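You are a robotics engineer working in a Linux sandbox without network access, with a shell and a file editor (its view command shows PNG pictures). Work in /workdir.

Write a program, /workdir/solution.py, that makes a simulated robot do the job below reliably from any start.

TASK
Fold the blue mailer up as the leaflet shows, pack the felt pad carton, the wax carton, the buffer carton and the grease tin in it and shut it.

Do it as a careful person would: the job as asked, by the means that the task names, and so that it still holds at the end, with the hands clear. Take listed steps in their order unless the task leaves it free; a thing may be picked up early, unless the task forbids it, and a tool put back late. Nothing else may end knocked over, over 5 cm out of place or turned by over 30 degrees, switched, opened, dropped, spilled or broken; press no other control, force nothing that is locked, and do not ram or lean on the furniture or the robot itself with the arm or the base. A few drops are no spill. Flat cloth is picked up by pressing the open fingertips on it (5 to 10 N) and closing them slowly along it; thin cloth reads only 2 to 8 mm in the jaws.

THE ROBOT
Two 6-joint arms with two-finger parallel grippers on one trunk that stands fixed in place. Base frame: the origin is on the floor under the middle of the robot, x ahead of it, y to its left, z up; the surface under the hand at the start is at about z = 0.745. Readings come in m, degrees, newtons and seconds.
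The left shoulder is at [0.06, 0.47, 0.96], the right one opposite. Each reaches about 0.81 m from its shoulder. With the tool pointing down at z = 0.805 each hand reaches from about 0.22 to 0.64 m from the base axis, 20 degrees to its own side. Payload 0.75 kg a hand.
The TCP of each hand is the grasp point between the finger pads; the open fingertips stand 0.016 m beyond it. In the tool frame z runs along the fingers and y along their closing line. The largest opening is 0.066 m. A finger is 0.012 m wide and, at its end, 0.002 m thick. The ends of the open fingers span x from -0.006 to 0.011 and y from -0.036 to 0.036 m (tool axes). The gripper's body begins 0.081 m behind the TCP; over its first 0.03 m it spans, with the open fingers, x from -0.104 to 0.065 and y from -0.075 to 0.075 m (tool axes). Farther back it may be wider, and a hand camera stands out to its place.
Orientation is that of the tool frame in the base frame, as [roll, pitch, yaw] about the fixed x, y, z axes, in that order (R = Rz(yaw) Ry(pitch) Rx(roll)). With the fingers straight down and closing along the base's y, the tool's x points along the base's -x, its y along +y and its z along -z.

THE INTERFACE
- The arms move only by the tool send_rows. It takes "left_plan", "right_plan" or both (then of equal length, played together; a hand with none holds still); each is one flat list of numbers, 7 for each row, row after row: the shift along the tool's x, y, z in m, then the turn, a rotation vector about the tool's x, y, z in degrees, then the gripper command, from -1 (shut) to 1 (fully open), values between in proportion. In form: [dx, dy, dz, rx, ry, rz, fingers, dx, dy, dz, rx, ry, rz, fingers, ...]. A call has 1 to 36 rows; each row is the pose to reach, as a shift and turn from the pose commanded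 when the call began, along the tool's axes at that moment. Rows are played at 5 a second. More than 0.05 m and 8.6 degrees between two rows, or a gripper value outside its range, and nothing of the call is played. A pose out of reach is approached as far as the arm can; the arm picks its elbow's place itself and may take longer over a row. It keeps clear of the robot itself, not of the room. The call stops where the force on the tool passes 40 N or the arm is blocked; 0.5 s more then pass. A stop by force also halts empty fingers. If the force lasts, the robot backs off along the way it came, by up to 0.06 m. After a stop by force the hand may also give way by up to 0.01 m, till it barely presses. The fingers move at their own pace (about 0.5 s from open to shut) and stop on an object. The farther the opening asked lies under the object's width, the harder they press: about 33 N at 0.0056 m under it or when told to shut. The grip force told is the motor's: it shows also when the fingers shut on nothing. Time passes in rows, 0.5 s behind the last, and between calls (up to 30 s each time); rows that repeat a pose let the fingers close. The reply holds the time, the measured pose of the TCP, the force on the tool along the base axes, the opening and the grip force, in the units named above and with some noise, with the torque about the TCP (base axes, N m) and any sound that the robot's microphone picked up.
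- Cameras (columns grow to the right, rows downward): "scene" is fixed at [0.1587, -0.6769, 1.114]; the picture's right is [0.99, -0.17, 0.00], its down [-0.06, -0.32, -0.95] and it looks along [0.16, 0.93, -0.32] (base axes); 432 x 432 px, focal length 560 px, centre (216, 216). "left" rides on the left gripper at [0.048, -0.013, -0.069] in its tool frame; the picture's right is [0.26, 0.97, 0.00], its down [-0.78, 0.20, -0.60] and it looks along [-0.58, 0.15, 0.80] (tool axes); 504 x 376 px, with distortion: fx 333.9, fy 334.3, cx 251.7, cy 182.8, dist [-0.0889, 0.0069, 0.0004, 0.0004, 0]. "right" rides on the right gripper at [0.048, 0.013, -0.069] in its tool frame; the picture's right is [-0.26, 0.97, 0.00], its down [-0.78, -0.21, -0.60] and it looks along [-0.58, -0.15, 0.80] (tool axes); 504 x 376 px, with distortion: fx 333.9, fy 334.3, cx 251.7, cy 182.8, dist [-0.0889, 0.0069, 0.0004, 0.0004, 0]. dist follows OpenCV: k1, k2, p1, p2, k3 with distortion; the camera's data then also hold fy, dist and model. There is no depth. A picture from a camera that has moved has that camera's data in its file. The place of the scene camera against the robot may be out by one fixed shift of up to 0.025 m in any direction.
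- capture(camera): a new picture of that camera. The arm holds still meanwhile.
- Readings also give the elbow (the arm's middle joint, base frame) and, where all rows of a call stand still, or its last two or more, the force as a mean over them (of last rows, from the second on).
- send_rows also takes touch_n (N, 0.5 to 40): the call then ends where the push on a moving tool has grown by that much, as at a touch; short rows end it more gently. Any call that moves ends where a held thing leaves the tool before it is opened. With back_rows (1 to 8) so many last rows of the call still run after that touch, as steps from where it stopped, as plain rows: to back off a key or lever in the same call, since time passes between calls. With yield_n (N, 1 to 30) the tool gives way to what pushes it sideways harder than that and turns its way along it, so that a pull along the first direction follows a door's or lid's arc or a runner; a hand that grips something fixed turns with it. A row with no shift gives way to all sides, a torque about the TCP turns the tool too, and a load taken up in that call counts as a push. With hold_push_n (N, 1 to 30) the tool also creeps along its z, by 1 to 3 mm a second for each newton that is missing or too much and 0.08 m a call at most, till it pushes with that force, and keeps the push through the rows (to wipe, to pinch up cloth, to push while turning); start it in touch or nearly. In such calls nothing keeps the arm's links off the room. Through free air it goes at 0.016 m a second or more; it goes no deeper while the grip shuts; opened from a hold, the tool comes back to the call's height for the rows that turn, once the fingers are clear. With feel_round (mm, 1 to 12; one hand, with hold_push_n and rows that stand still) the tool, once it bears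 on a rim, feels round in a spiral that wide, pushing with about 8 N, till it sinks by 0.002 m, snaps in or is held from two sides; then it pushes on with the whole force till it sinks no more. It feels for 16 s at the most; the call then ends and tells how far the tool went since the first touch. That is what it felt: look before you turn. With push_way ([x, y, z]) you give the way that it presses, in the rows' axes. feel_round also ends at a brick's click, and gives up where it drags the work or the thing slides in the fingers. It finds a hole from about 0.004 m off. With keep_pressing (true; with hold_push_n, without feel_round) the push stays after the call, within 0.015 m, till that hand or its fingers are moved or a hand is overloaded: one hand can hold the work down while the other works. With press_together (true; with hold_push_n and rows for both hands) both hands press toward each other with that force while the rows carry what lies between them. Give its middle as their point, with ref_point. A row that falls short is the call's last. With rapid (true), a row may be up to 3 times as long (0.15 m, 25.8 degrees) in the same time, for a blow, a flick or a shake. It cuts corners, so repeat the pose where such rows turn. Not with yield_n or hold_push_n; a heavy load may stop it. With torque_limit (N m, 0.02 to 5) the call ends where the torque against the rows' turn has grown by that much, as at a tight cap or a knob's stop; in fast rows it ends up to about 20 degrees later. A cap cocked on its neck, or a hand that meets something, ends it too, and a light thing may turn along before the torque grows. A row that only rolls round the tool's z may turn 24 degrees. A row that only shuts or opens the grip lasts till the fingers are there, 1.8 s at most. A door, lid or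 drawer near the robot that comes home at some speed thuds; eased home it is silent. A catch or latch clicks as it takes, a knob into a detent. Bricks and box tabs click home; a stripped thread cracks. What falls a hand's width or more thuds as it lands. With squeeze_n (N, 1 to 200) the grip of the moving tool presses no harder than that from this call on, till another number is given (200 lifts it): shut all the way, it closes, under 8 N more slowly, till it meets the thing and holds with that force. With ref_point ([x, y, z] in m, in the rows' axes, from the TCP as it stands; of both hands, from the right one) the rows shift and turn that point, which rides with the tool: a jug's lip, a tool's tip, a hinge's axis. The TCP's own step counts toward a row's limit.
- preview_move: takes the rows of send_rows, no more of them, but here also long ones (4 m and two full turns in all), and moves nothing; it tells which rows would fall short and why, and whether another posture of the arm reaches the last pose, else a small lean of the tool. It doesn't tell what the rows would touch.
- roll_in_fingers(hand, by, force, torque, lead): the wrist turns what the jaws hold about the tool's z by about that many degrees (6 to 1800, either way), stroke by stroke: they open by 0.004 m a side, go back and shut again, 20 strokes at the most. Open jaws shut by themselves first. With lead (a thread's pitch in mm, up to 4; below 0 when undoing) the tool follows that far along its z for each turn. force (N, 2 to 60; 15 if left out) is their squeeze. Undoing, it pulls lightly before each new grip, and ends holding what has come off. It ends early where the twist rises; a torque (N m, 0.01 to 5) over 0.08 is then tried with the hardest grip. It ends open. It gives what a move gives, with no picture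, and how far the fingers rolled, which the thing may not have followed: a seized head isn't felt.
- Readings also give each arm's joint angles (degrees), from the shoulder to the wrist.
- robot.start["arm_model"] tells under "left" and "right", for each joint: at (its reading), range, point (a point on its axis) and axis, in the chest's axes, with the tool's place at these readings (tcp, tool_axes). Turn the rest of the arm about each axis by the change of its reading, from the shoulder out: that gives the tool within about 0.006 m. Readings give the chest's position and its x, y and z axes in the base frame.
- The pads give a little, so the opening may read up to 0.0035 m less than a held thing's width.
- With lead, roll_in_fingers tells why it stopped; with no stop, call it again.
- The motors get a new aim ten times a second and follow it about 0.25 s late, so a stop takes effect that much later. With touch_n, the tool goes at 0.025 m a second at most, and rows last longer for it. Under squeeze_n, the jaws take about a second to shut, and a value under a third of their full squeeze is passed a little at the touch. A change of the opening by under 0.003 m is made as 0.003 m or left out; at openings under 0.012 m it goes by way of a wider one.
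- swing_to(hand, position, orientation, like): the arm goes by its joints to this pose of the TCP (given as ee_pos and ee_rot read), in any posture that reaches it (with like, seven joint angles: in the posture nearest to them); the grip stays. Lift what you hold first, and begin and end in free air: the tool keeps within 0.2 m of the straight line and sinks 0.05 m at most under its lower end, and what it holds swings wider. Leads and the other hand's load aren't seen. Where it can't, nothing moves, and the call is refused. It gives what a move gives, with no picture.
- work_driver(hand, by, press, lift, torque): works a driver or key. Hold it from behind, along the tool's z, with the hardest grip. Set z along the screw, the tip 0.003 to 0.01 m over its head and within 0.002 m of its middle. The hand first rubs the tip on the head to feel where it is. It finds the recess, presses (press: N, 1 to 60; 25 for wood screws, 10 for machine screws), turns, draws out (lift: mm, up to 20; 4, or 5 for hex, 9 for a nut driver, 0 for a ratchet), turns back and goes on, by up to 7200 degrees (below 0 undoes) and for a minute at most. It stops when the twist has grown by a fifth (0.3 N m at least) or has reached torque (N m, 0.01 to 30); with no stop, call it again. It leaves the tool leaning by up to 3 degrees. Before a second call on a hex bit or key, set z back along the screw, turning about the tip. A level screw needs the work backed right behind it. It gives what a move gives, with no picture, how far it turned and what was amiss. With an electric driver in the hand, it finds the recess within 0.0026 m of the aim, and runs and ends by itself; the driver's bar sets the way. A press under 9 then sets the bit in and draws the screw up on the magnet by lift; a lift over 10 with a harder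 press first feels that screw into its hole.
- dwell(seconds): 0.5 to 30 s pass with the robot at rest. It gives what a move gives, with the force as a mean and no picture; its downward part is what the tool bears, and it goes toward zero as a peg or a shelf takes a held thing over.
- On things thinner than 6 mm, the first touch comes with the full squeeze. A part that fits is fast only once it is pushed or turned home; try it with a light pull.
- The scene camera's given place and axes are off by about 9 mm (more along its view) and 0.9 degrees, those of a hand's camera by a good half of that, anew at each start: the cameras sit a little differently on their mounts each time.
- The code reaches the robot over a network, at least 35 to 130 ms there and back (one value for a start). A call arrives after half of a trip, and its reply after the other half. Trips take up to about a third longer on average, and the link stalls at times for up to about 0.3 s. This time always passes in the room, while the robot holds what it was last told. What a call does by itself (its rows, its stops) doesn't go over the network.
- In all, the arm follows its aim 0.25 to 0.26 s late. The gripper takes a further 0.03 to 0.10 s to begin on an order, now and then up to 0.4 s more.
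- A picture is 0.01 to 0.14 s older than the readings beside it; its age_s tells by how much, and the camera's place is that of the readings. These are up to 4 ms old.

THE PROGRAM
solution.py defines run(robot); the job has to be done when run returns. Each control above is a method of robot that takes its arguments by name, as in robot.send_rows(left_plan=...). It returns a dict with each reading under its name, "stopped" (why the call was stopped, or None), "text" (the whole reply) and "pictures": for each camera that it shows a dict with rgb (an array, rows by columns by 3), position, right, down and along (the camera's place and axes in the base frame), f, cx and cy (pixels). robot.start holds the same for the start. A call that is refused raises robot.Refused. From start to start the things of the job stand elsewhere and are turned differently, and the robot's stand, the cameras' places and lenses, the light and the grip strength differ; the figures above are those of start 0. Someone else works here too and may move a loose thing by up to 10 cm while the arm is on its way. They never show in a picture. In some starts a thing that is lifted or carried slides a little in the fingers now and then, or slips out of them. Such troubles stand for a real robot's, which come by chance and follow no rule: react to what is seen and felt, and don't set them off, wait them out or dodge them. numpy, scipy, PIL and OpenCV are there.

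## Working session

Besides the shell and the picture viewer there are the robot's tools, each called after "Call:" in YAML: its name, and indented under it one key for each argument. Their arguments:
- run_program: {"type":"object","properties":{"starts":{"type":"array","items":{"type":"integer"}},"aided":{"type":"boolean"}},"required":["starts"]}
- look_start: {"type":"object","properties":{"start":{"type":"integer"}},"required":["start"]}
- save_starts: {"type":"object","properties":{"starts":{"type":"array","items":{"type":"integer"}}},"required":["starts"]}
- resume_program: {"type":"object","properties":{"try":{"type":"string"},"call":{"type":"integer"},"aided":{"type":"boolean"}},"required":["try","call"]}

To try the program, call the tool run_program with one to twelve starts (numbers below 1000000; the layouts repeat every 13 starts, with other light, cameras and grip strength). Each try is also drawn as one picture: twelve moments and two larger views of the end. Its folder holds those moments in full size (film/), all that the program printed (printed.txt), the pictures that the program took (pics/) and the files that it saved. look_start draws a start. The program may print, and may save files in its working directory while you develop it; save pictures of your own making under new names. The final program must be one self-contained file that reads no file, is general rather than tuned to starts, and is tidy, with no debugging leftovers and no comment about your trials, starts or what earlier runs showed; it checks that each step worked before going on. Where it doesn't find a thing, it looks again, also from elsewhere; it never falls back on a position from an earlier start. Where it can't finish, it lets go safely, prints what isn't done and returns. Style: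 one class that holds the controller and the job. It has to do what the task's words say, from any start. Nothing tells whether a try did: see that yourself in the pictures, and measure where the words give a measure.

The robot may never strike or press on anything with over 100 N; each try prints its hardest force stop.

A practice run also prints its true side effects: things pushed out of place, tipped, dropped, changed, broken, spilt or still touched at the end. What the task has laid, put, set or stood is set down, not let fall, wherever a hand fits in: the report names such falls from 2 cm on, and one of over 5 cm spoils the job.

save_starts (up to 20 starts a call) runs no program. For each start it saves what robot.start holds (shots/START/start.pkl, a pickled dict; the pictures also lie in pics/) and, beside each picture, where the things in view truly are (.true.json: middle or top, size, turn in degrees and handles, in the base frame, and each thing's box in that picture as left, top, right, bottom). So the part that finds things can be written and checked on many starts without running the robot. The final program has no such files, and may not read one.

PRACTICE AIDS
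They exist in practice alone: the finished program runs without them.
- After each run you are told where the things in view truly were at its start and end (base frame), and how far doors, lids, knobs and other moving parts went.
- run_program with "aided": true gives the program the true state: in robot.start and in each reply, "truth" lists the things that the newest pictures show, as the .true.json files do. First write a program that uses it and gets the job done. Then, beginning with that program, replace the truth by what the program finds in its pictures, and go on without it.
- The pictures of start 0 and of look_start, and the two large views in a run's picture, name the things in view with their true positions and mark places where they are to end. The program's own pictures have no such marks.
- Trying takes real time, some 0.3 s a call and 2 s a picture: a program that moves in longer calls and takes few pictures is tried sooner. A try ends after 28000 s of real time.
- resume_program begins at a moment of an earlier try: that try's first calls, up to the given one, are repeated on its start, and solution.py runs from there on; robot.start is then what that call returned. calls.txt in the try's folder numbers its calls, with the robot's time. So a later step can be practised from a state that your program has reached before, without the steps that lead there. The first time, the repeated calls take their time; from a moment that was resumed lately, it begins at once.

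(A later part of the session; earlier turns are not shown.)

```bash
cd /workdir; cat s/00_head.py s/10_init.py s/20_geometry.py
```

```text
"""Folds a roll-end mailer, packs four goods in it and shuts it.

Lengths are in mm, angles in degrees, forces in N. The mailer's frame has u toward the lid, v to the left
and z up from the table. A panel's angle is 0 when it lies flat in its parent's plane and 90 when folded.
"""
import re

import cv2
import numpy as np
from scipy.sparse.csgraph import dijkstra
from scipy.spatial import cKDTree
from scipy.spatial.transform import Rotation

HANDS = ("left", "right")
SIDE = {"left": 1, "right": -1}
TABLE = 745.0
CARD = 3.0
OPEN = 66.0

# The arms: shoulder places, joint ranges, and how the joints give under weight, friction and load.
SHOULDER = {"left": np.array([60.0, 470, 960]), "right": np.array([60.0, -470, 960])}
JOINT_RANGE = np.array([[-175, -104, 2, -175, -103, -175], [175, 70, 178, 175, 126, 175]])
STIFFNESS = np.radians([92, 265, 227, 37, 37, 15]) * 1000
FRICTION = np.array([0.22, 0.53, 0.43, 0.2, 0.15, 0.2])
SAG = np.array([0, 0.145, 0.13, 0.75, 0.6, 0]) / 1000
PLATFORM = (172, 840)

# The gripper behind its fingers, as boxes in the tool frame: lowest and highest corner.
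HAND_BOXES = np.array([[[-33, -75, -111], [33, 75, -81]], [[-112, -22, -140], [-33, 22, -96]],
                       [[30, -30, -105], [65, 30, -64]], [[-35, -35, -235], [35, 35, -111]]], "f")

# The blank. Each panel: parent, a point of its hinge, its direction away from the hinge, its outline.
EAR = [(63, 100), (124.5, 100), (122.4, 132.2), (108.7, 157.3), (67, 157.3), (63, 155.3)]
PANELS = {
    "base": (None, (0, 0), (0, 0), [(-61.5, -103.4), (61.5, -103.4), (61.5, 103.4), (-61.5, 103.4)]),
    "front wall": ("base", (-61.5, 0), (-1, 0), [(-61.5, 100), (-126.4, 100), (-126.4, -100), (-61.5, -100)]),
    "back wall": ("base", (61.5, 0), (1, 0), [(61.5, -100), (126.3, -100), (126.3, 100), (61.5, 100)]),
    "lid": ("back wall", (126.3, 0), (1, 0), [(126.3, -92), (246.3, -92), (246.3, 92), (126.3, 92)]),
    "flap": ("lid", (246.3, 0), (1, 0), [(246.3, 87), (285.3, 87), (295.2, 83.7), (302.4, 75.4), (304.5, 65),
             (304.5, -65), (302.4, -75.4), (295.2, -83.7), (285.3, -87), (246.3, -87)])}
for side, sign in SIDE.items():
    for name, parent, hinge, outline in (
            ("front ear", "front wall", 100, [(-u, v) for u, v in EAR]),
            ("back ear", "back wall", 100, EAR),
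            ("wing", "lid", 92, [(129.2, 92), (239.5, 92), (219.9, 147.7), (180.1, 147.8), (157.6, 133.3),
                                 (142, 119.1), (133.3, 105.7)]),
            ("outer wall", "base", 103.4, [(-63, 103.4), (63, 103.4), (63, 168.3), (-63, 168.3)]),
            ("wall top", f"{side} outer wall", 168.3, [(-59, 168.3), (59, 168.3), (59, 175), (-59, 175)]),
            ("inner wall", f"{side} wall top", 175, [(-59, 175), (59, 175), (55.9, 238.6), (-55.9, 238.6)])):
        PANELS[f"{side} {name}"] = (parent, (0, sign * hinge), (0, sign), [(u, sign * v) for u, v in outline])

# Two strips that cover the seams of the flat blank, so that it counts as one sheet.
STRIPS = [[(-55, -238), (55, -238), (55, 238), (-55, 238)], [(-116, -86), (285, -86), (285, 86), (-116, 86)]]

# The goods in packing order: length, width, and hue as a direction from the table's colour.
GOODS = {"felt pad carton": (70, 42, 194), "wax carton": (85, 26, 8), "buffer carton": (55, 40, -52),
         "grease tin": (41, 41, -88)}
GOODS_HEIGHT = 18.0
BOARD = (280, 150, 9.0)
TABLE_TINT = np.array([1.13, 1, 0.76])


class MailerPacker:
    def __init__(self, robot):
        self.robot = robot
        self.last = robot.start
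        self.random = np.random.default_rng(0)
        self.offset = {hand: np.zeros(6) for hand in HANDS}
        self.mount = {camera: np.zeros(6) for camera in (*HANDS, "scene")}
        self.balance = {}
        self.bias = {hand: np.zeros(6) for hand in HANDS}
        self.slack = {hand: np.zeros(6) for hand in HANDS}
        self.force = {hand: np.zeros(3) for hand in HANDS}
        self.opening = {hand: OPEN for hand in HANDS}
        self.sent = {hand: self.read_pose(hand) for hand in HANDS}
        self.joints = {hand: self.read_joints(hand) for hand in HANDS}
        self.place = np.zeros(3)
        self.angles = dict.fromkeys(PANELS, 0.0)
        self.obstacles = {}
        self.carried = None
        self.goods = {}
        self.board = np.zeros(3)
        self.eye = {hand: self.view(hand, robot.start["pictures"][hand])["pose"] for hand in HANDS}
        self.outlines = {name: np.array(panel[3], float) for name, panel in PANELS.items()}
        self.panel_points = {name: self.fill(panel[3]) for name, panel in PANELS.items()}
        self.hand_points = self.hand_surface()
        leans = [(x, y) for x in range(-80, 81, 10) for y in range(-80, 81, 10) if np.hypot(x, y) <= 81]
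        self.turns = np.array([self.lean(np.degrees(np.arctan2(y, x)), np.hypot(x, y), 0)
                               @ self.about(2, np.degrees(np.arctan2(y, x)) + spin)
                               for x, y in leans for spin in range(0, 360, 15)])

    # ---- geometry ----

    @staticmethod
    def about(axis, angle):
        """Rotation matrices about the x, y or z axis (0, 1, 2)."""
        angle = np.radians(angle)
        i, j = (axis + 1) % 3, (axis + 2) % 3
        turn = np.zeros(np.shape(angle) + (3, 3))
        turn[..., axis, axis] = 1
        turn[..., i, i] = turn[..., j, j] = np.cos(angle)
        turn[..., j, i], turn[..., i, j] = np.sin(angle), -np.sin(angle)
        return turn

    def lean(self, toward, tilt, roll):
        """A tool whose fingers lean from straight down toward a heading; at roll 0 its camera leads."""
        return self.about(2, toward) @ self.about(1, -np.asarray(tilt)) @ self.about(2, roll) * [1, -1, -1]

    def links(self, hand, joints):
        """The TCP, the tool's axes, and the origin and frame of each joint."""
        q = np.moveaxis(joints, -1, 0)
        sign = -SIDE[hand]
        frames = [self.about(2, sign * q[0])]
        for axis, angle in ((1, q[1]), (1, q[2] - 90), (0, sign * q[3]), (1, q[4]), (0, sign * q[5])):
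            frames.append(frames[-1] @ self.about(axis, angle))
        elbow = SHOULDER[hand] + frames[1] @ [59.55, 0, 300]
        wrist = elbow + frames[2] @ [300, 0, 0]
        origins = [SHOULDER[hand], SHOULDER[hand], elbow, wrist, wrist, wrist]
        return wrist + frames[5] @ [200, 0, 0], frames[5] @ self.about(1, 90), origins, frames

    def pose_of(self, hand, joints):
        """Where the tool truly is when the joints read so."""
        return self.links(hand, joints + self.offset[hand])[:2]

    def joints_for(self, hand, position, axes, near):
        """The joint readings at which the tool truly has this pose; NaN where it is out of reach.

        Of the wrist's two postures, that nearer to the joints given is taken; with near = 1 or -1, that bent so.
        """
        wrist = position - 200 * axes[..., 2] - SHOULDER[hand]
        x, y, z = np.moveaxis(wrist, -1, 0)
        span, upper = np.linalg.norm(wrist, axis=-1), np.hypot(59.55, 300)
        span = np.where(span < upper + 299, span, np.nan)
        waist, rise = np.degrees(np.arctan2(y, x)), np.degrees(np.arctan2(z, np.hypot(x, y)))
        lift = np.degrees(np.arccos(np.clip((upper ** 2 + span ** 2 - 300 ** 2) / (2 * upper * span), -1, 1)))
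        drop = np.degrees(np.arccos(np.clip((300 ** 2 + span ** 2 - upper ** 2) / (600 * span), -1, 1)))
        shoulder = np.degrees(np.arctan2(300, 59.55)) - rise - lift
        rest = self.about(1, rise - drop) @ self.about(2, -waist) @ axes @ self.about(1, -90)
        forearm, pitch, roll = np.degrees([np.arctan2(rest[..., 1, 0], -rest[..., 2, 0]),
                                           np.arccos(np.clip(rest[..., 0, 0], -1, 1)),
                                           np.arctan2(rest[..., 0, 1], rest[..., 0, 2])])
        sign = -SIDE[hand]
        down, up = (np.stack([sign * waist, shoulder, drop - rise - shoulder + 90, sign * a, b, sign * c], -1) - self.offset[hand]
                    for a, b, c in ((forearm, pitch, roll), (forearm % 360 - 180, -pitch, roll % 360 - 180)))
        if np.ndim(near) == 0:
            return down if near > 0 else up
        return np.where((np.abs(down - near).sum(-1) < np.abs(up - near).sum(-1))[..., None], down, up)

    def to_base(self, points, place=None):
        """Points of the mailer's frame in the robot's base frame."""
        x, y, heading = self.place if place is None else place
        return np.asarray(points, float) @ self.about(2, heading).T + [x, y, TABLE]

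    def to_mailer(self, points):
        return (np.asarray(points, float) - [*self.place[:2], TABLE]) @ self.about(2, self.place[2])

    def fold(self, angles):
        """For each panel, the turn and shift that take it from the flat blank to its folded place."""
        frames = {"base": (np.eye(3), np.zeros(3))}
        for name, (parent, hinge, (du, dv), _) in list(PANELS.items())[1:]:
            own = self.about(0, dv * angles[name]) if dv else self.about(1, -du * angles[name])
            hinge = np.array([*hinge, CARD / 2])
            turn, shift = frames[parent]
            frames[name] = (turn @ own, turn @ (hinge - own @ hinge) + shift)
        return frames

    def underside(self, name, u, v, angles):
        """The folded place of a point on a panel's underside, and the way in which a push there folds it."""
        turn, shift = self.fold({**self.angles, **angles})[name]
        return turn @ [u, v, 0] + shift, turn[:, 2]

    @staticmethod
    def fill(outline):
        """Points along a panel's outline and over its middle plane."""
        outline = np.array(outline, "f")
        (u0, v0), (u1, v1) = outline.min(0), outline.max(0)
        points = [(u, v) for u in np.arange(u0 + 6, u1, 12) for v in np.arange(v0 + 6, v1, 12)
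                  if cv2.pointPolygonTest(outline, (float(u), float(v)), False) > 0]
        for a, b in zip(outline, np.roll(outline, 1, 0)):
            points += list(np.linspace(a, b, int(np.linalg.norm(a - b) / 6) + 1, endpoint=False))
        return np.c_[points, np.full(len(points), CARD / 2)]

    @staticmethod
    def hand_distance(x, y, z, opening):
        """How far points of the tool frame lie from the fingers and from the rest of the gripper."""
        back = 16 - z
        taper = np.clip(back, 0, 60)
        across = np.abs(y) - np.float32(opening / 2)
        fingers = np.maximum(np.maximum(-back, back - 97), np.maximum(
            0.93 * (np.abs(x - 2) - 6 - 0.367 * taper),
            np.maximum(0.91 * (across - 2 - 0.45 * taper), 0.1 * taper - across)))
        body = np.inf
        for low, high in HAND_BOXES:
            (cx, cy, cz), (hx, hy, hz) = (low + high) / 2, (high - low) / 2
            body = np.minimum(body, np.maximum(np.maximum(np.abs(x - cx) - hx, np.abs(y - cy) - hy),
                                               np.abs(z - cz) - hz))
        return fingers, body

    def hand_surface(self):
        """Points on the gripper's body, and on one finger of the shut gripper, in the tool frame."""
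        body = np.vstack([np.stack(np.meshgrid(*[np.linspace(a, b, int((b - a) / 22) + 2) for a, b in box.T]),
                                   -1).reshape(-1, 3) for box in HAND_BOXES])
        finger = [(2 + x * (6 + 0.367 * min(back, 60)), y * (2 + 0.45 * min(back, 60)), 16 - back)
                  for back in range(0, 97, 12) for x in (-1, 0, 1) for y in (0, 1)]
        return body, np.array(finger)

    def hand_cloud(self, position, axes, opening):
        body, finger = self.hand_points
        finger = finger + [0, opening / 2, 0]
        return np.vstack([body, finger, finger * [1, -1, 1]]) @ axes.T + position

    def surroundings(self, hand, angles=None, touch=()):
        """Points, in the base frame, on all that a hand has to keep clear of, and on what it may touch."""
        other = HANDS[hand == "left"]
        clouds = {**self.obstacles, other: self.hand_cloud(*self.pose_of(other, self.read_joints(other)), self.opening[other])}
        for name, (turn, shift) in self.fold({**self.angles, **(angles or {})}).items():
            points = self.panel_points[name] @ turn.T + shift
            clouds[name] = self.to_base(points[points[:, 2] > 2 * CARD])
        return (np.vstack([points for name, points in clouds.items() if name not in touch]),
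                np.vstack([np.zeros((0, 3))] + [clouds[name] for name in touch if name in clouds]))

    def room(self, hand, joints, opening, clouds):
        """For arm postures: the gap round the fingers, round the rest, and from fingers to what they may touch."""
        position, axes, origins, _ = self.links(hand, joints + self.offset[hand])
        corners = axes @ self.hand_points[0].T + position[:, :, None]
        body = np.minimum(corners[:, 2] - TABLE - CARD,
                          np.maximum(corners[:, 0] - PLATFORM[0], corners[:, 2] - PLATFORM[1])).min(1)
        forearm = origins[3] + np.array([0, 0.2, 0.4, 0.6])[:, None, None] * (origins[2] - origins[3])
        body = np.minimum(body, cKDTree(np.vstack(clouds)).query(forearm)[0].min(0) - 45)
        gaps = []
        for points in clouds:
            points = points[cKDTree(position - 100 * axes[..., 2]).query(points, distance_upper_bound=170)[0] < 170]
            local = [points.astype("f") @ axes[..., k].T.astype("f") - (position * axes[..., k]).sum(1).astype("f")
                     for k in range(3)]
            near, rest = (gap.min(0, initial=99) - CARD / 2 for gap in self.hand_distance(*local, opening))
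            gaps.append(near)
            body = np.minimum(body, rest)
        return gaps[0], body, gaps[1]
```

```bash
cd /workdir; cat s/30_motion.py s/40_plan.py
```

```text
    # ---- moving the arms ----

    @staticmethod
    def other(hand):
        return HANDS[hand == "left"]

    def read_pose(self, hand):
        return (np.array(self.last[f"{hand}_ee_pos"]) * 1000,
                Rotation.from_euler("xyz", self.last[f"{hand}_ee_rot"], degrees=True).as_matrix())

    def read_joints(self, hand):
        """The joint readings, taken from the tool's pose, which is told more finely."""
        position, axes = self.read_pose(hand)
        near = np.delete(self.last[f"{hand}_joint angles"], 2) - self.offset[hand]
        return self.joints_for(hand, position, axes, near) + self.offset[hand]

    def fingertip(self, hand, finger=0):
        """Where the end of a finger (-1, 1), or the middle between both, now is in the mailer's frame."""
        position, axes = self.pose_of(hand, self.read_joints(hand))
        return self.to_mailer(position + axes @ [2, finger * self.last[f"{hand}_width"] * 500, 16])

    def aim(self, hand, joints, force):
        """The pose to command so that the soft joints come to these readings while the tool pushes so."""
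        position, axes, origins, frames = self.links(hand, joints)
        sign = -SIDE[hand]
        pivots = [frame[:, k] * s for frame, k, s in zip(frames, (2, 1, 1, 0, 1, 0), (sign, 1, 1, sign, 1, sign))]
        masses = ((0.79, origins[1] + frames[1] @ [20, 0, 230]), (0.32, origins[2] + frames[2] @ [105, 0, 0]),
                  (0.41, origins[2] + frames[2] @ [250, 0, 0]), (0.115, origins[3] + frames[4] @ [46, 0, 10]),
                  (0.6, position + axes @ [-25, 0, -95]))
        weight = [sum(np.cross(centre - origins[j], [0, 0, -9.81 * mass]) @ pivots[j]
                      for mass, centre in masses[max(j - 1, 0):]) for j in range(6)]
        load = (np.cross(pivots, position - np.array(origins)) @ force) / STIFFNESS
        return self.links(hand, joints - SAG * weight + FRICTION * self.slack[hand] + load + self.bias[hand])[:2]

    def play(self, hand, rows, rest=1, **how):
        """Sends rows of joint readings, opening and force to one arm; a stop on the way raises RuntimeError."""
        rows = rows + rows[-1:] * rest
        while rows:
            origin, frame = previous = self.sent[hand]
            plan, batch, turned = [], [], np.zeros(3)
            while rows and len(plan) < 36 and np.linalg.norm(turned) < 85:
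                joints, opening, force = rows[0]
                self.slack[hand] = np.clip(self.slack[hand] + (joints - self.joints[hand]) / 0.15, -1, 1)
                self.joints[hand], self.opening[hand], self.force[hand] = rows[0]
                position, axes = self.aim(hand, joints, force)
                turn = Rotation.from_matrix(previous[1].T @ axes).as_rotvec(degrees=True)
                share = 1 / max(1, np.linalg.norm(position - previous[0]) / 48, np.linalg.norm(turn) / 7.6)
                previous = (previous[0] + share * (position - previous[0]),
                            previous[1] @ Rotation.from_rotvec(share * turn, degrees=True).as_matrix())
                turned = Rotation.from_matrix(frame.T @ previous[1]).as_rotvec(degrees=True)
                plan.append([*(frame.T @ (previous[0] - origin) / 1000), *turned, opening / 33 - 1])
                batch.append(rows[0])
                rows = rows[int(share == 1):]
            self.last = self.robot.send_rows(**{f"{hand}_plan": np.ravel(plan).tolist()}, **how)
            self.sent[hand] = previous
            stopped = self.last["stopped"] or ("out of reach" if "out of reach" in self.last["text"] else None)
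            if stopped:
                aims = {each: (self.joints[each], self.opening[each], self.force[each]) for each in HANDS}
                for each in HANDS:
                    self.anchor(each)
                if "left the tool" not in stopped or self.carried:
                    raise RuntimeError(f"the {hand} arm was stopped: {stopped}")
                self.play(self.other(hand), [aims[self.other(hand)]], 0)
                rows = batch[int(re.search(r"row (\d+)", stopped)[1]) - 1:] + rows

    def anchor(self, hand):
        """Commands a hand to stay where it is, without a push: after a stop its command is not known."""
        self.swing(hand, self.read_joints(hand))

    def swing(self, hand, joints):
        """Takes an arm by its joints to these readings."""
        self.joints[hand], self.force[hand], self.slack[hand] = joints, np.zeros(3), np.zeros(6)
        position, axes = self.sent[hand] = self.aim(hand, self.joints[hand], self.force[hand])
        self.last = self.robot.swing_to(
            hand=hand, position=(position / 1000).tolist(), like=np.insert(self.joints[hand], 2, 0).tolist(),
            orientation=Rotation.from_matrix(axes).as_euler("xyz", degrees=True).tolist())

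    def grip(self, hand, opening, rest=2, squeeze=200):
        """Moves the fingers only."""
        self.play(hand, [(self.joints[hand], opening, self.force[hand])], rest, squeeze_n=squeeze)

    def follow(self, hand, targets, pace=12, rest=1):
        """Moves the TCP along straight lines through (position, axes, opening, force), at pace mm a row."""
        rows, joints = [], self.joints[hand]
        start = (*self.pose_of(hand, self.joints[hand]), self.opening[hand], self.force[hand])
        for target in targets:
            turn = Rotation.from_matrix(start[1].T @ target[1]).as_rotvec()
            count = int(max(np.linalg.norm(target[0] - start[0]) / pace, np.degrees(np.linalg.norm(turn)) / 6)) + 1
            for share in np.arange(1, count + 1) / count:
                position, _, opening, force = (a + share * (b - a) for a, b in zip(start[:4], target))
                axes = start[1] @ Rotation.from_rotvec(share * turn).as_matrix()
                joints = self.joints_for(hand, position, axes, joints)
                rows.append((joints, opening, force))
            start = target
        joints = np.array([self.joints[hand]] + [row[0] for row in rows])
        if not np.abs(np.diff(joints, axis=0)).max() < 60:
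            raise RuntimeError(f"the {hand} arm cannot follow its way")
        self.play(hand, rows, rest)

    def nudge(self, hand, by=(0, 0, 0), opening=None, force=None, **how):
        """Shifts the hand along the mailer's axes, and changes its opening or its push."""
        position, axes = self.pose_of(hand, self.joints[hand])
        turn = self.about(2, self.place[2])
        self.follow(hand, [(position + turn @ by, axes, self.opening[hand] if opening is None else opening,
                            self.force[hand] if force is None else turn @ force)], **how)

    def settle(self, hand):
        """Trims the aim of a hand in free air till it stands where it should."""
        for _ in range(4):
            wanted, found = self.joints[hand], self.read_joints(hand)
            if np.linalg.norm(self.pose_of(hand, wanted)[0] - self.pose_of(hand, found)[0]) < 0.8:
                break
            error = np.where(np.abs(wanted - found) > 0.06, wanted - found, 0)
            self.bias[hand] += 0.7 * error * (np.abs(self.slack[hand]) > 0.5)
            self.slack[hand] = np.where(error != 0, np.sign(error), self.slack[hand])
            self.play(hand, [(wanted, self.opening[hand], self.force[hand])])

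    # ---- planning ----

    def stage(self, point, turns, opening=0.0, finger=0, push=None, force=(0, 0, 0), touch=(), angles=None, back=0,
              facing=0.35):
        """One stop on a hand's way: the tool poses to choose from that put a fingertip at a point.

        All is in the mailer's frame. finger is 0 for the middle, or a direction for the finger lying that way.
        With push, the tip's face that looks that way comes to the point. back draws the hand back along its fingers.
        """
        turns = np.reshape(turns, (-1, 3, 3))
        tips, cost = turns @ [2, 0, 16 + back], 0
        if np.any(finger):
            tips = tips + turns[..., 1] * np.sign(turns[..., 1] @ finger)[:, None] * (opening / 2 + 1)
        if push is not None:
            depth = np.abs(push @ turns[..., :2]) @ [6, 1 if np.any(finger) else opening / 2 + 2]
            tips = tips + depth[:, None] * push
            cost = (np.maximum(facing - turns[..., 2] @ push, 0) / 0.07) ** 2
        heading = self.about(2, self.place[2])
        return dict(position=self.to_base(point - tips), axes=heading @ turns, opening=opening,
                    force=heading @ force, touch=touch, angles=angles, cost=cost)

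    def choose(self, hand, stages, onward=False, rigid=False):
        """The cheapest run of tool poses through the stages: clear of things, off the joints' ends, smooth."""
        before, total, trail = self.joints[hand][None], np.zeros(1), []
        for stage in stages:
            joints = np.vstack([self.joints_for(hand, stage["position"], stage["axes"], wrist) for wrist in (1, -1)])
            margin = np.minimum(joints - JOINT_RANGE[0], JOINT_RANGE[1] - joints).min(1)
            margin = np.minimum(margin, np.abs(joints[:, 4]) - 6)
            kept = np.flatnonzero(margin > 3)
            if not len(kept):
                raise RuntimeError(f"the {hand} arm cannot reach there")
            joints, margin, kept = joints[kept], margin[kept], kept % len(stage["axes"])
            fingers, body, touched = self.room(hand, joints, stage["opening"],
                                               self.surroundings(hand, stage["angles"], stage["touch"]))
            cost = sum((np.maximum(wanted - gap, 0) / scale) ** 2 for gap, wanted, scale in (
                (fingers, 8, 3), (body, 20, 5), (touched, 0, 2), (margin, 15, 5), (-np.abs(joints[:, 3]), -110, 30)))
            cost = cost + np.broadcast_to(stage["cost"], len(stage["axes"]))[kept]
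            steps = ((joints[:, None] - before[None]) ** 2).sum(-1) + 1e4 * (joints[:, None, 4] * before[:, 4] < 0)
            steps = total + (steps / 200 + (steps / 1200) ** 3 if trail or onward else np.sqrt(steps) / 100)
            if rigid and trail:
                steps = steps + 1e6 * (kept[:, None] != trail[-1][0])
            total, before = cost + steps.min(1), joints
            trail.append((kept, joints, steps.argmin(1), np.minimum(fingers + 5, body)))
        index, way, gaps = total.argmin(), [], []
        for stage, (kept, joints, parents, gap) in zip(stages[::-1], trail[::-1]):
            way.insert(0, (stage["position"][kept[index]], stage["axes"][kept[index]], stage["opening"], stage["force"],
                           joints[index]))
            gaps.insert(0, gap[index])
            index = parents[index]
        self.note(hand, way, gaps, total.min())
        return way

    def travel(self, hand, target):
        """Takes the hand through free air to a pose, round whatever stands in the way."""
        opening, ends = target[2], np.array([self.joints[hand], target[4]])
        clouds = self.surroundings(hand)

        def gap(joints):
            fingers, body, _ = self.room(hand, joints, max(opening, self.opening[hand]), clouds)
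            tips, tools = self.pose_of(hand, joints)
            height = tips[:, 2] + 16 * tools[:, 2, 2] - opening / 2 * np.abs(tools[:, 2, 1]) - TABLE
            return np.minimum(np.minimum(fingers, body), height)

        def line(a, b):
            return np.linspace(a, b, int(np.abs((b - a) * [2, 2, 1.5, 1, 1, 0.7]).max() / 4) + 2)

        shares = self.random.uniform(-0.1, 1.1, (300, 1))
        nodes = ends[0] + shares * (ends[1] - ends[0]) + self.random.normal(size=(300, 6)) * [15, 15, 15, 20, 20, 30]
        tips, tools = self.pose_of(hand, ends)
        backed = [self.joints_for(hand, tips - out * tools[..., 2] + [0, 0, up], tools, ends)
                  for out, up in ((40, 0), (0, 40), (60, 60), (120, 0), (0, 140))]
        nodes = np.vstack([*backed, nodes - [0, 15, 0, 0, 0, 0]])
        nodes = nodes[((nodes > JOINT_RANGE[0] + 5) & (nodes < JOINT_RANGE[1] - 5)).all(1) & (np.abs(nodes[:, 4]) > 15)]
        nodes = np.vstack([ends, nodes[gap(nodes) > 25]])
        lengths = np.linalg.norm((nodes[:, None] - nodes[None]) * [2, 2, 1.5, 1, 1, 0.7], axis=-1) + 5
        lengths += 60 * (nodes[:, None, 4] * nodes[:, 4] < 0)
        allowed, checked = np.minimum(np.r_[gap(ends) - 2, np.full(len(nodes) - 2, 20)], 20), set()
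        while True:
            parents = dijkstra(lengths, False, 1, return_predecessors=True)[1]
            route = [0]
            while route[-1] != 1:
                route.append(parents[route[-1]])
            legs = [leg for leg in zip(route, route[1:]) if leg not in checked]
            if not legs or len(checked) > 400:
                break
            for a, b in legs:
                joints = line(nodes[a], nodes[b])
                steps = np.arange(len(joints))
                short = np.minimum(np.minimum(allowed[a] + steps, allowed[b] + steps[::-1]), 20) - gap(joints)
                lengths[a, b] = lengths[b, a] = lengths[a, b] + 100 * max(short.max(), 0)
                checked.add((a, b))
        rows = []
        for a, b in zip(route, route[1:]):
            for joints in line(nodes[a], nodes[b])[:0:-2][::-1]:
                if abs(joints[4]) > 8 or nodes[a, 4] * nodes[b, 4] > 0:
                    if joints[4] * (rows[-1][0] if rows else self.joints[hand])[4] < 0:
                        self.play(hand, rows, 0)
                        self.swing(hand, joints)
                        rows = []
                    rows.append((joints, opening, np.zeros(3)))
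        self.play(hand, rows)

    def leaning(self, toward, spread=90, tilts=(0, 61)):
        """The tool turns whose fingers lean within a range of tilts and near a heading."""
        fingers = self.turns[:, :, 2]
        tilt = np.degrees(np.arccos(np.clip(-fingers[:, 2], -1, 1)))
        aside = (np.degrees(np.arctan2(fingers[:, 1], fingers[:, 0])) - toward + 180) % 360 - 180
        return self.turns[(tilt >= tilts[0] - 0.1) & (tilt <= tilts[1] + 0.1) & ((np.abs(aside) <= spread) | (tilt < 1))]

    def forking(self, toward, tilts, sways=(0,), twists=(0,)):
        """The tool turns whose closing line runs toward a heading, tilted along it and swayed about it."""
        return np.array([self.about(2, toward + twist) @ self.about(1, -tilt) @ self.about(0, sway) @ self.lean(0, 0, roll)
                         for twist in twists for tilt in tilts for sway in sways for roll in (90, -90)])

    def note(self, *what):
        pass
```

```bash
cd /workdir; cat s/45_vision.py
```

```text
    # ---- seeing ----

    def view(self, camera, data=None):
        """A picture with its lens, and its camera's given pose: in the tool's frame for a camera on a hand."""
        data = data or self.robot.capture(camera=camera)["pictures"][camera]
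        position, axes = np.array(data["position"]) * 1000, np.c_[data["right"], data["down"], data["along"]]
        if camera in HANDS:
            origin, frame = self.read_pose(camera)
            position, axes = (position - origin) @ frame, frame.T @ axes
        rgb = cv2.GaussianBlur(data["rgb"].astype("f"), (0, 0), 1.0)
        if camera not in self.balance:
            self.find_balance(camera, rgb)
        return dict(camera=camera, pose=(position, axes), joints=self.read_joints(camera) if camera in HANDS else None,
                    rgb=rgb * self.balance.get(camera, np.float32(1)), dist=np.array(data.get("dist", [0.0] * 5)),
                    lens=np.array([[data["f"], 0, data["cx"]], [0, data.get("fy", data["f"]), data["cy"]], [0, 0, 1]]))

    @staticmethod
    def grow(mask, by):
        """A mask widened by so many pixels, or narrowed where that is below 0."""
        disc = cv2.getStructuringElement(cv2.MORPH_ELLIPSE, (2 * abs(by) + 1,) * 2)
        return (cv2.dilate if by > 0 else cv2.erode)(mask.astype(np.uint8), disc) > 0

    @staticmethod
    def largest(mask):
        _, labels, stats, _ = cv2.connectedComponentsWithStats(mask.astype(np.uint8))
        return mask & (labels == 1 + np.argmax(np.r_[stats[1:, cv2.CC_STAT_AREA], 0]))

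    def find_balance(self, camera, rgb):
        """Finds a camera's white balance from the table round the blank, if the picture shows enough of it."""
        bright, coolness = rgb.max(2) > 70, np.log((rgb[..., 2] + 4) / (rgb[..., 0] + 4))
        wood = np.percentile(coolness[bright], 15)
        blank = self.largest(bright & (coolness > wood + 0.95))
        table = self.grow(blank, 20) & ~self.grow(blank, 5) & bright & (coolness < wood + 0.3)
        if blank.sum() > 2500 and table.sum() > 800:
            colour = np.median(rgb[table], 0)
            self.balance[camera] = (TABLE_TINT * colour[1] / colour).astype("f")

    def camera_pose(self, view):
        position, axes = view["pose"]
        error = self.mount[view["camera"]]
        position, axes = position + error[:3], axes @ Rotation.from_rotvec(error[3:], degrees=True).as_matrix()
        if view["joints"] is None:
            return position, axes
        origin, frame = self.pose_of(view["camera"], view["joints"])
        return origin + frame @ position, frame @ axes

    def rays(self, view, mask, most=None):
        """The directions, in the camera's frame, of the pixels of a mask, or of a sample of them."""
        pixels = np.argwhere(mask)[:, ::-1].astype(float)
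        pixels = np.vstack([self.random.permutation(pixels)[:most], [0, 0]])
        rays = np.c_[cv2.undistortPoints(pixels[:, None], view["lens"], view["dist"])[:, 0], np.ones(len(pixels))][:-1]
        return rays / np.linalg.norm(rays, axis=1)[:, None]

    def land(self, view, rays, height):
        """Where rays meet the level plane at a height over the table."""
        position, axes = self.camera_pose(view)
        rays = rays @ axes.T
        return position[:2] + rays[:, :2] * ((TABLE + height - position[2]) / np.minimum(rays[:, 2], -1e-3))[:, None]

    def sort_pixels(self, view):
        """Masks of the blue card, of bare wood, and of the pixels near anything else, such as the robot."""
        red, _, blue = np.moveaxis(view["rgb"], 2, 0)
        card, wood = blue - 1.5 * red > 10, (red - 1.2 * blue > 6) & (red > 65)
        return card, wood, self.grow(self.grow(~card & ~wood, -3), 7)

    def sample_mailer(self, view, flat=False):
        """Adds to a picture the rays by which it judges a model: on edges, on the card, and beside the card."""
        card, wood, foreign = self.sort_pixels(view)
        red, _, blue = np.moveaxis(view["rgb"], 2, 0)
        layers = np.dstack([(blue - red) / 2 + 128, 0 * red if flat else 70 * np.log(blue / 8 + 1)])
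        edges = cv2.Canny(layers.clip(0, 255).astype(np.uint8), 20, 40, L2gradient=True) > 0
        edges &= self.grow(card, 3) & ~foreign & (self.grow(wood, 3) | (not flat))
        edges[:3] = edges[-3:] = edges[:, :3] = edges[:, -3:] = False
        beside = self.grow(self.grow(wood, -4) & self.grow(card, 45), 2)
        view["rays"] = [self.rays(view, mask, most) for mask, most in ((edges, 600), (self.grow(card, -2), 300), (beside, 300))]
        return view

    def mailer_faces(self, view, flat=False):
        """The corners, in the base frame, of that face of each panel which is turned to a camera."""
        if flat:
            return [self.to_base(np.c_[outline, [CARD] * len(outline)]) for outline in [*self.outlines.values(), *STRIPS]]
        eye, faces = self.to_mailer(self.camera_pose(view)[0]), []
        for name, (turn, shift) in self.fold(self.angles).items():
            height = CARD * ((eye - shift) @ turn[:, 2] > CARD / 2)
            faces.append(self.outlines[name] @ turn[:, :2].T + height * turn[:, 2] + shift)
        return np.split(self.to_base(np.vstack(faces)), np.cumsum([len(face) for face in faces])[:-1])

    def misfit(self, view, faces, solid=False):
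        """By how many pixels each of a picture's rays is at odds with convex faces; if solid, with their outline."""
        position, axes = self.camera_pose(view)
        corners = (np.vstack(faces) - position) @ axes
        counts = np.array([len(face) for face in faces])
        first = np.cumsum(counts) - counts
        following = np.arange(len(corners)) + 1
        following[first + counts - 1] = first
        normals = np.cross(corners[first + 1] - corners[first], corners[first + 2] - corners[first])
        heights = (normals * corners[first]).sum(1)
        sides = np.cross(corners[following], corners) * np.repeat(np.sign(heights), counts)[:, None]
        sides *= view["lens"][0, 0] / np.linalg.norm(sides, axis=1)[:, None]
        edge, inside, outside = (np.maximum.reduceat(sides @ rays.T, first) for rays in view["rays"])
        if solid:
            edge = edge.min(0)
        else:
            depth = np.abs(heights[:, None] / (normals @ view["rays"][0].T + 1e-9))
            cover = np.where(edge < -1.5, depth, np.inf).min(0)
            edge = np.where(depth < cover + 8, edge, 99)
            edge = np.take_along_axis(edge, np.abs(edge).argmin(0)[None], 0)[0]
        return np.r_[edge, np.maximum(inside.min(0), 0), np.maximum(-outside.min(0), 0)]

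    def mailer_misfit(self, views, flat=False):
        return np.concatenate([self.misfit(view, self.mailer_faces(view, flat), flat) for view in views])

    @staticmethod
    def fit(knobs, residuals, scales):
        """Robust least squares over knobs (holder, key, expected value, spread), with ever stricter tolerances."""
        expected, spread = np.array([knob[2:] for knob in knobs]).T
        for scale in scales:
            base, slopes = residuals(), []
            for holder, key, _, _ in knobs:
                holder[key] += 0.01
                slopes.append(np.clip((residuals() - base) / 0.01, -30, 30))
                holder[key] -= 0.01
            slopes = np.array(slopes)
            weighted = slopes / (1 + (base / scale) ** 2) ** 2 / (4 + scale ** 2)
            away = np.array([holder[key] for holder, key, _, _ in knobs]) - expected
            steps = np.linalg.solve(weighted @ slopes.T + np.diag(spread ** -2), -weighted @ base - away / spread ** 2)
            for (holder, key, _, _), step in zip(knobs, steps):
                holder[key] += step

    @staticmethod
    def discord(residuals, cap=5):
        """The share of rays that do not agree with a model."""
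        return np.minimum(np.abs(residuals) / cap, 1).mean() if len(residuals) else 1.0

    def camera_knobs(self, camera):
        if camera == "scene":
            return [(self.mount[camera], k, 0, 15 if k < 3 else 1) for k in range(6)]
        return ([(self.mount[camera], k, 0, 4 if k < 3 else 0.4) for k in range(6)]
                + [(self.offset[camera], k, 0, spread) for k, spread in enumerate((2, 2, 2, 4, 3, 4))])

    def place_knobs(self, place, spread=50):
        return [(place, k, place[k], spread) for k in range(3)]

    def find_blank(self, views):
        """Searches pictures for the flat blank, at any heading; tells whether it is there."""
        best, middle = (1.0, self.place), np.vstack(list(self.panel_points.values())).mean(0)
        for view in views:
            spots = self.land(view, self.rays(view, self.largest(self.sort_pixels(view)[0]), 500), CARD)
            for heading in range(-180, 180, 30) if len(spots) else ():
                self.place = np.r_[np.median(spots, 0) - (self.about(2, heading) @ middle)[:2], heading]
                self.fit(self.place_knobs(self.place, 200), lambda: self.mailer_misfit([view], True), (60, 40, 30, 20, 12, 8))
                best = min(best, (self.discord(self.mailer_misfit(views, True), 25), self.place), key=lambda pair: pair[0])
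        self.place = best[1]
        return best[0] < 0.5

    def lookouts(self, hand, point, distances, toward, spread=180, slants=(0, 45)):
        """A stage whose poses show a point of the mailer's frame clear of the fingers, seen toward a heading."""
        eye, lens = self.eye[hand]
        sight = lens @ [0, -0.2, 1] / np.hypot(0.2, 1)
        looks = self.turns @ sight
        slant = np.degrees(np.arccos(np.clip(-looks[:, 2], -1, 1)))
        aside = (np.degrees(np.arctan2(looks[:, 1], looks[:, 0])) - toward + 180) % 360 - 180
        turns = self.turns[(slant >= slants[0]) & (slant <= slants[1]) & (np.abs(aside) <= spread) & (self.turns[:, 2, 2] < -0.45)]
        points = np.vstack([point + turns @ ([2, 0, 16] - eye - distance * sight) for distance in distances])
        return self.stage(points, np.tile(turns, (len(distances), 1, 1)), OPEN)

    def calibrate(self, views, count=7):
        """Finds how the joints' readings and the cameras are off, from pictures of the flat blank."""
        for hand in HANDS:
            stage = self.lookouts(hand, np.array([30, -20 * (hand == "right"), 0.0]), (290, 360, 430), 0, slants=(0, 55))
            joints = self.joints_for(hand, stage["position"], stage["axes"], 1)
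            kept = np.flatnonzero(((joints > JOINT_RANGE[0] + 15) & (joints < JOINT_RANGE[1] - 15)).all(1)
                                  & (joints[:, 4] > 20) & (np.abs(joints[:, 3]) < 100))
            kept = self.random.permutation(kept)[:600]
            kept = kept[np.minimum(*self.room(hand, joints[kept], OPEN, self.surroundings(hand))[:2]) > 70]
            chosen = [self.joints[hand]]
            for _ in range(count):
                apart = np.linalg.norm((joints[kept, None] - chosen) * [2, 2, 2, 1, 1, 0.7], axis=-1).min(1)
                chosen.append(joints[kept[apart.argmax()]])
            for _ in range(count):
                nearest = 1 + np.argmin([np.abs(each - self.joints[hand]).max() for each in chosen[1:]])
                self.travel(hand, (None, None, OPEN, None, chosen.pop(nearest)))
                views.append(self.sample_mailer(self.view(hand), True))
                own = [view for view in views if view["camera"] == hand]
                self.fit(self.camera_knobs(hand), lambda: self.mailer_misfit(own, True), (40, 25, 15, 8, 4))
            self.park(hand)
        views.append(self.sample_mailer(self.view("scene"), True))
        knobs = self.place_knobs(self.place) + [knob for camera in self.mount for knob in self.camera_knobs(camera)]
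        self.fit(knobs, lambda: self.mailer_misfit(views, True), (30, 15, 8, 4, 2, 1.5, 1, 1, 1))
```

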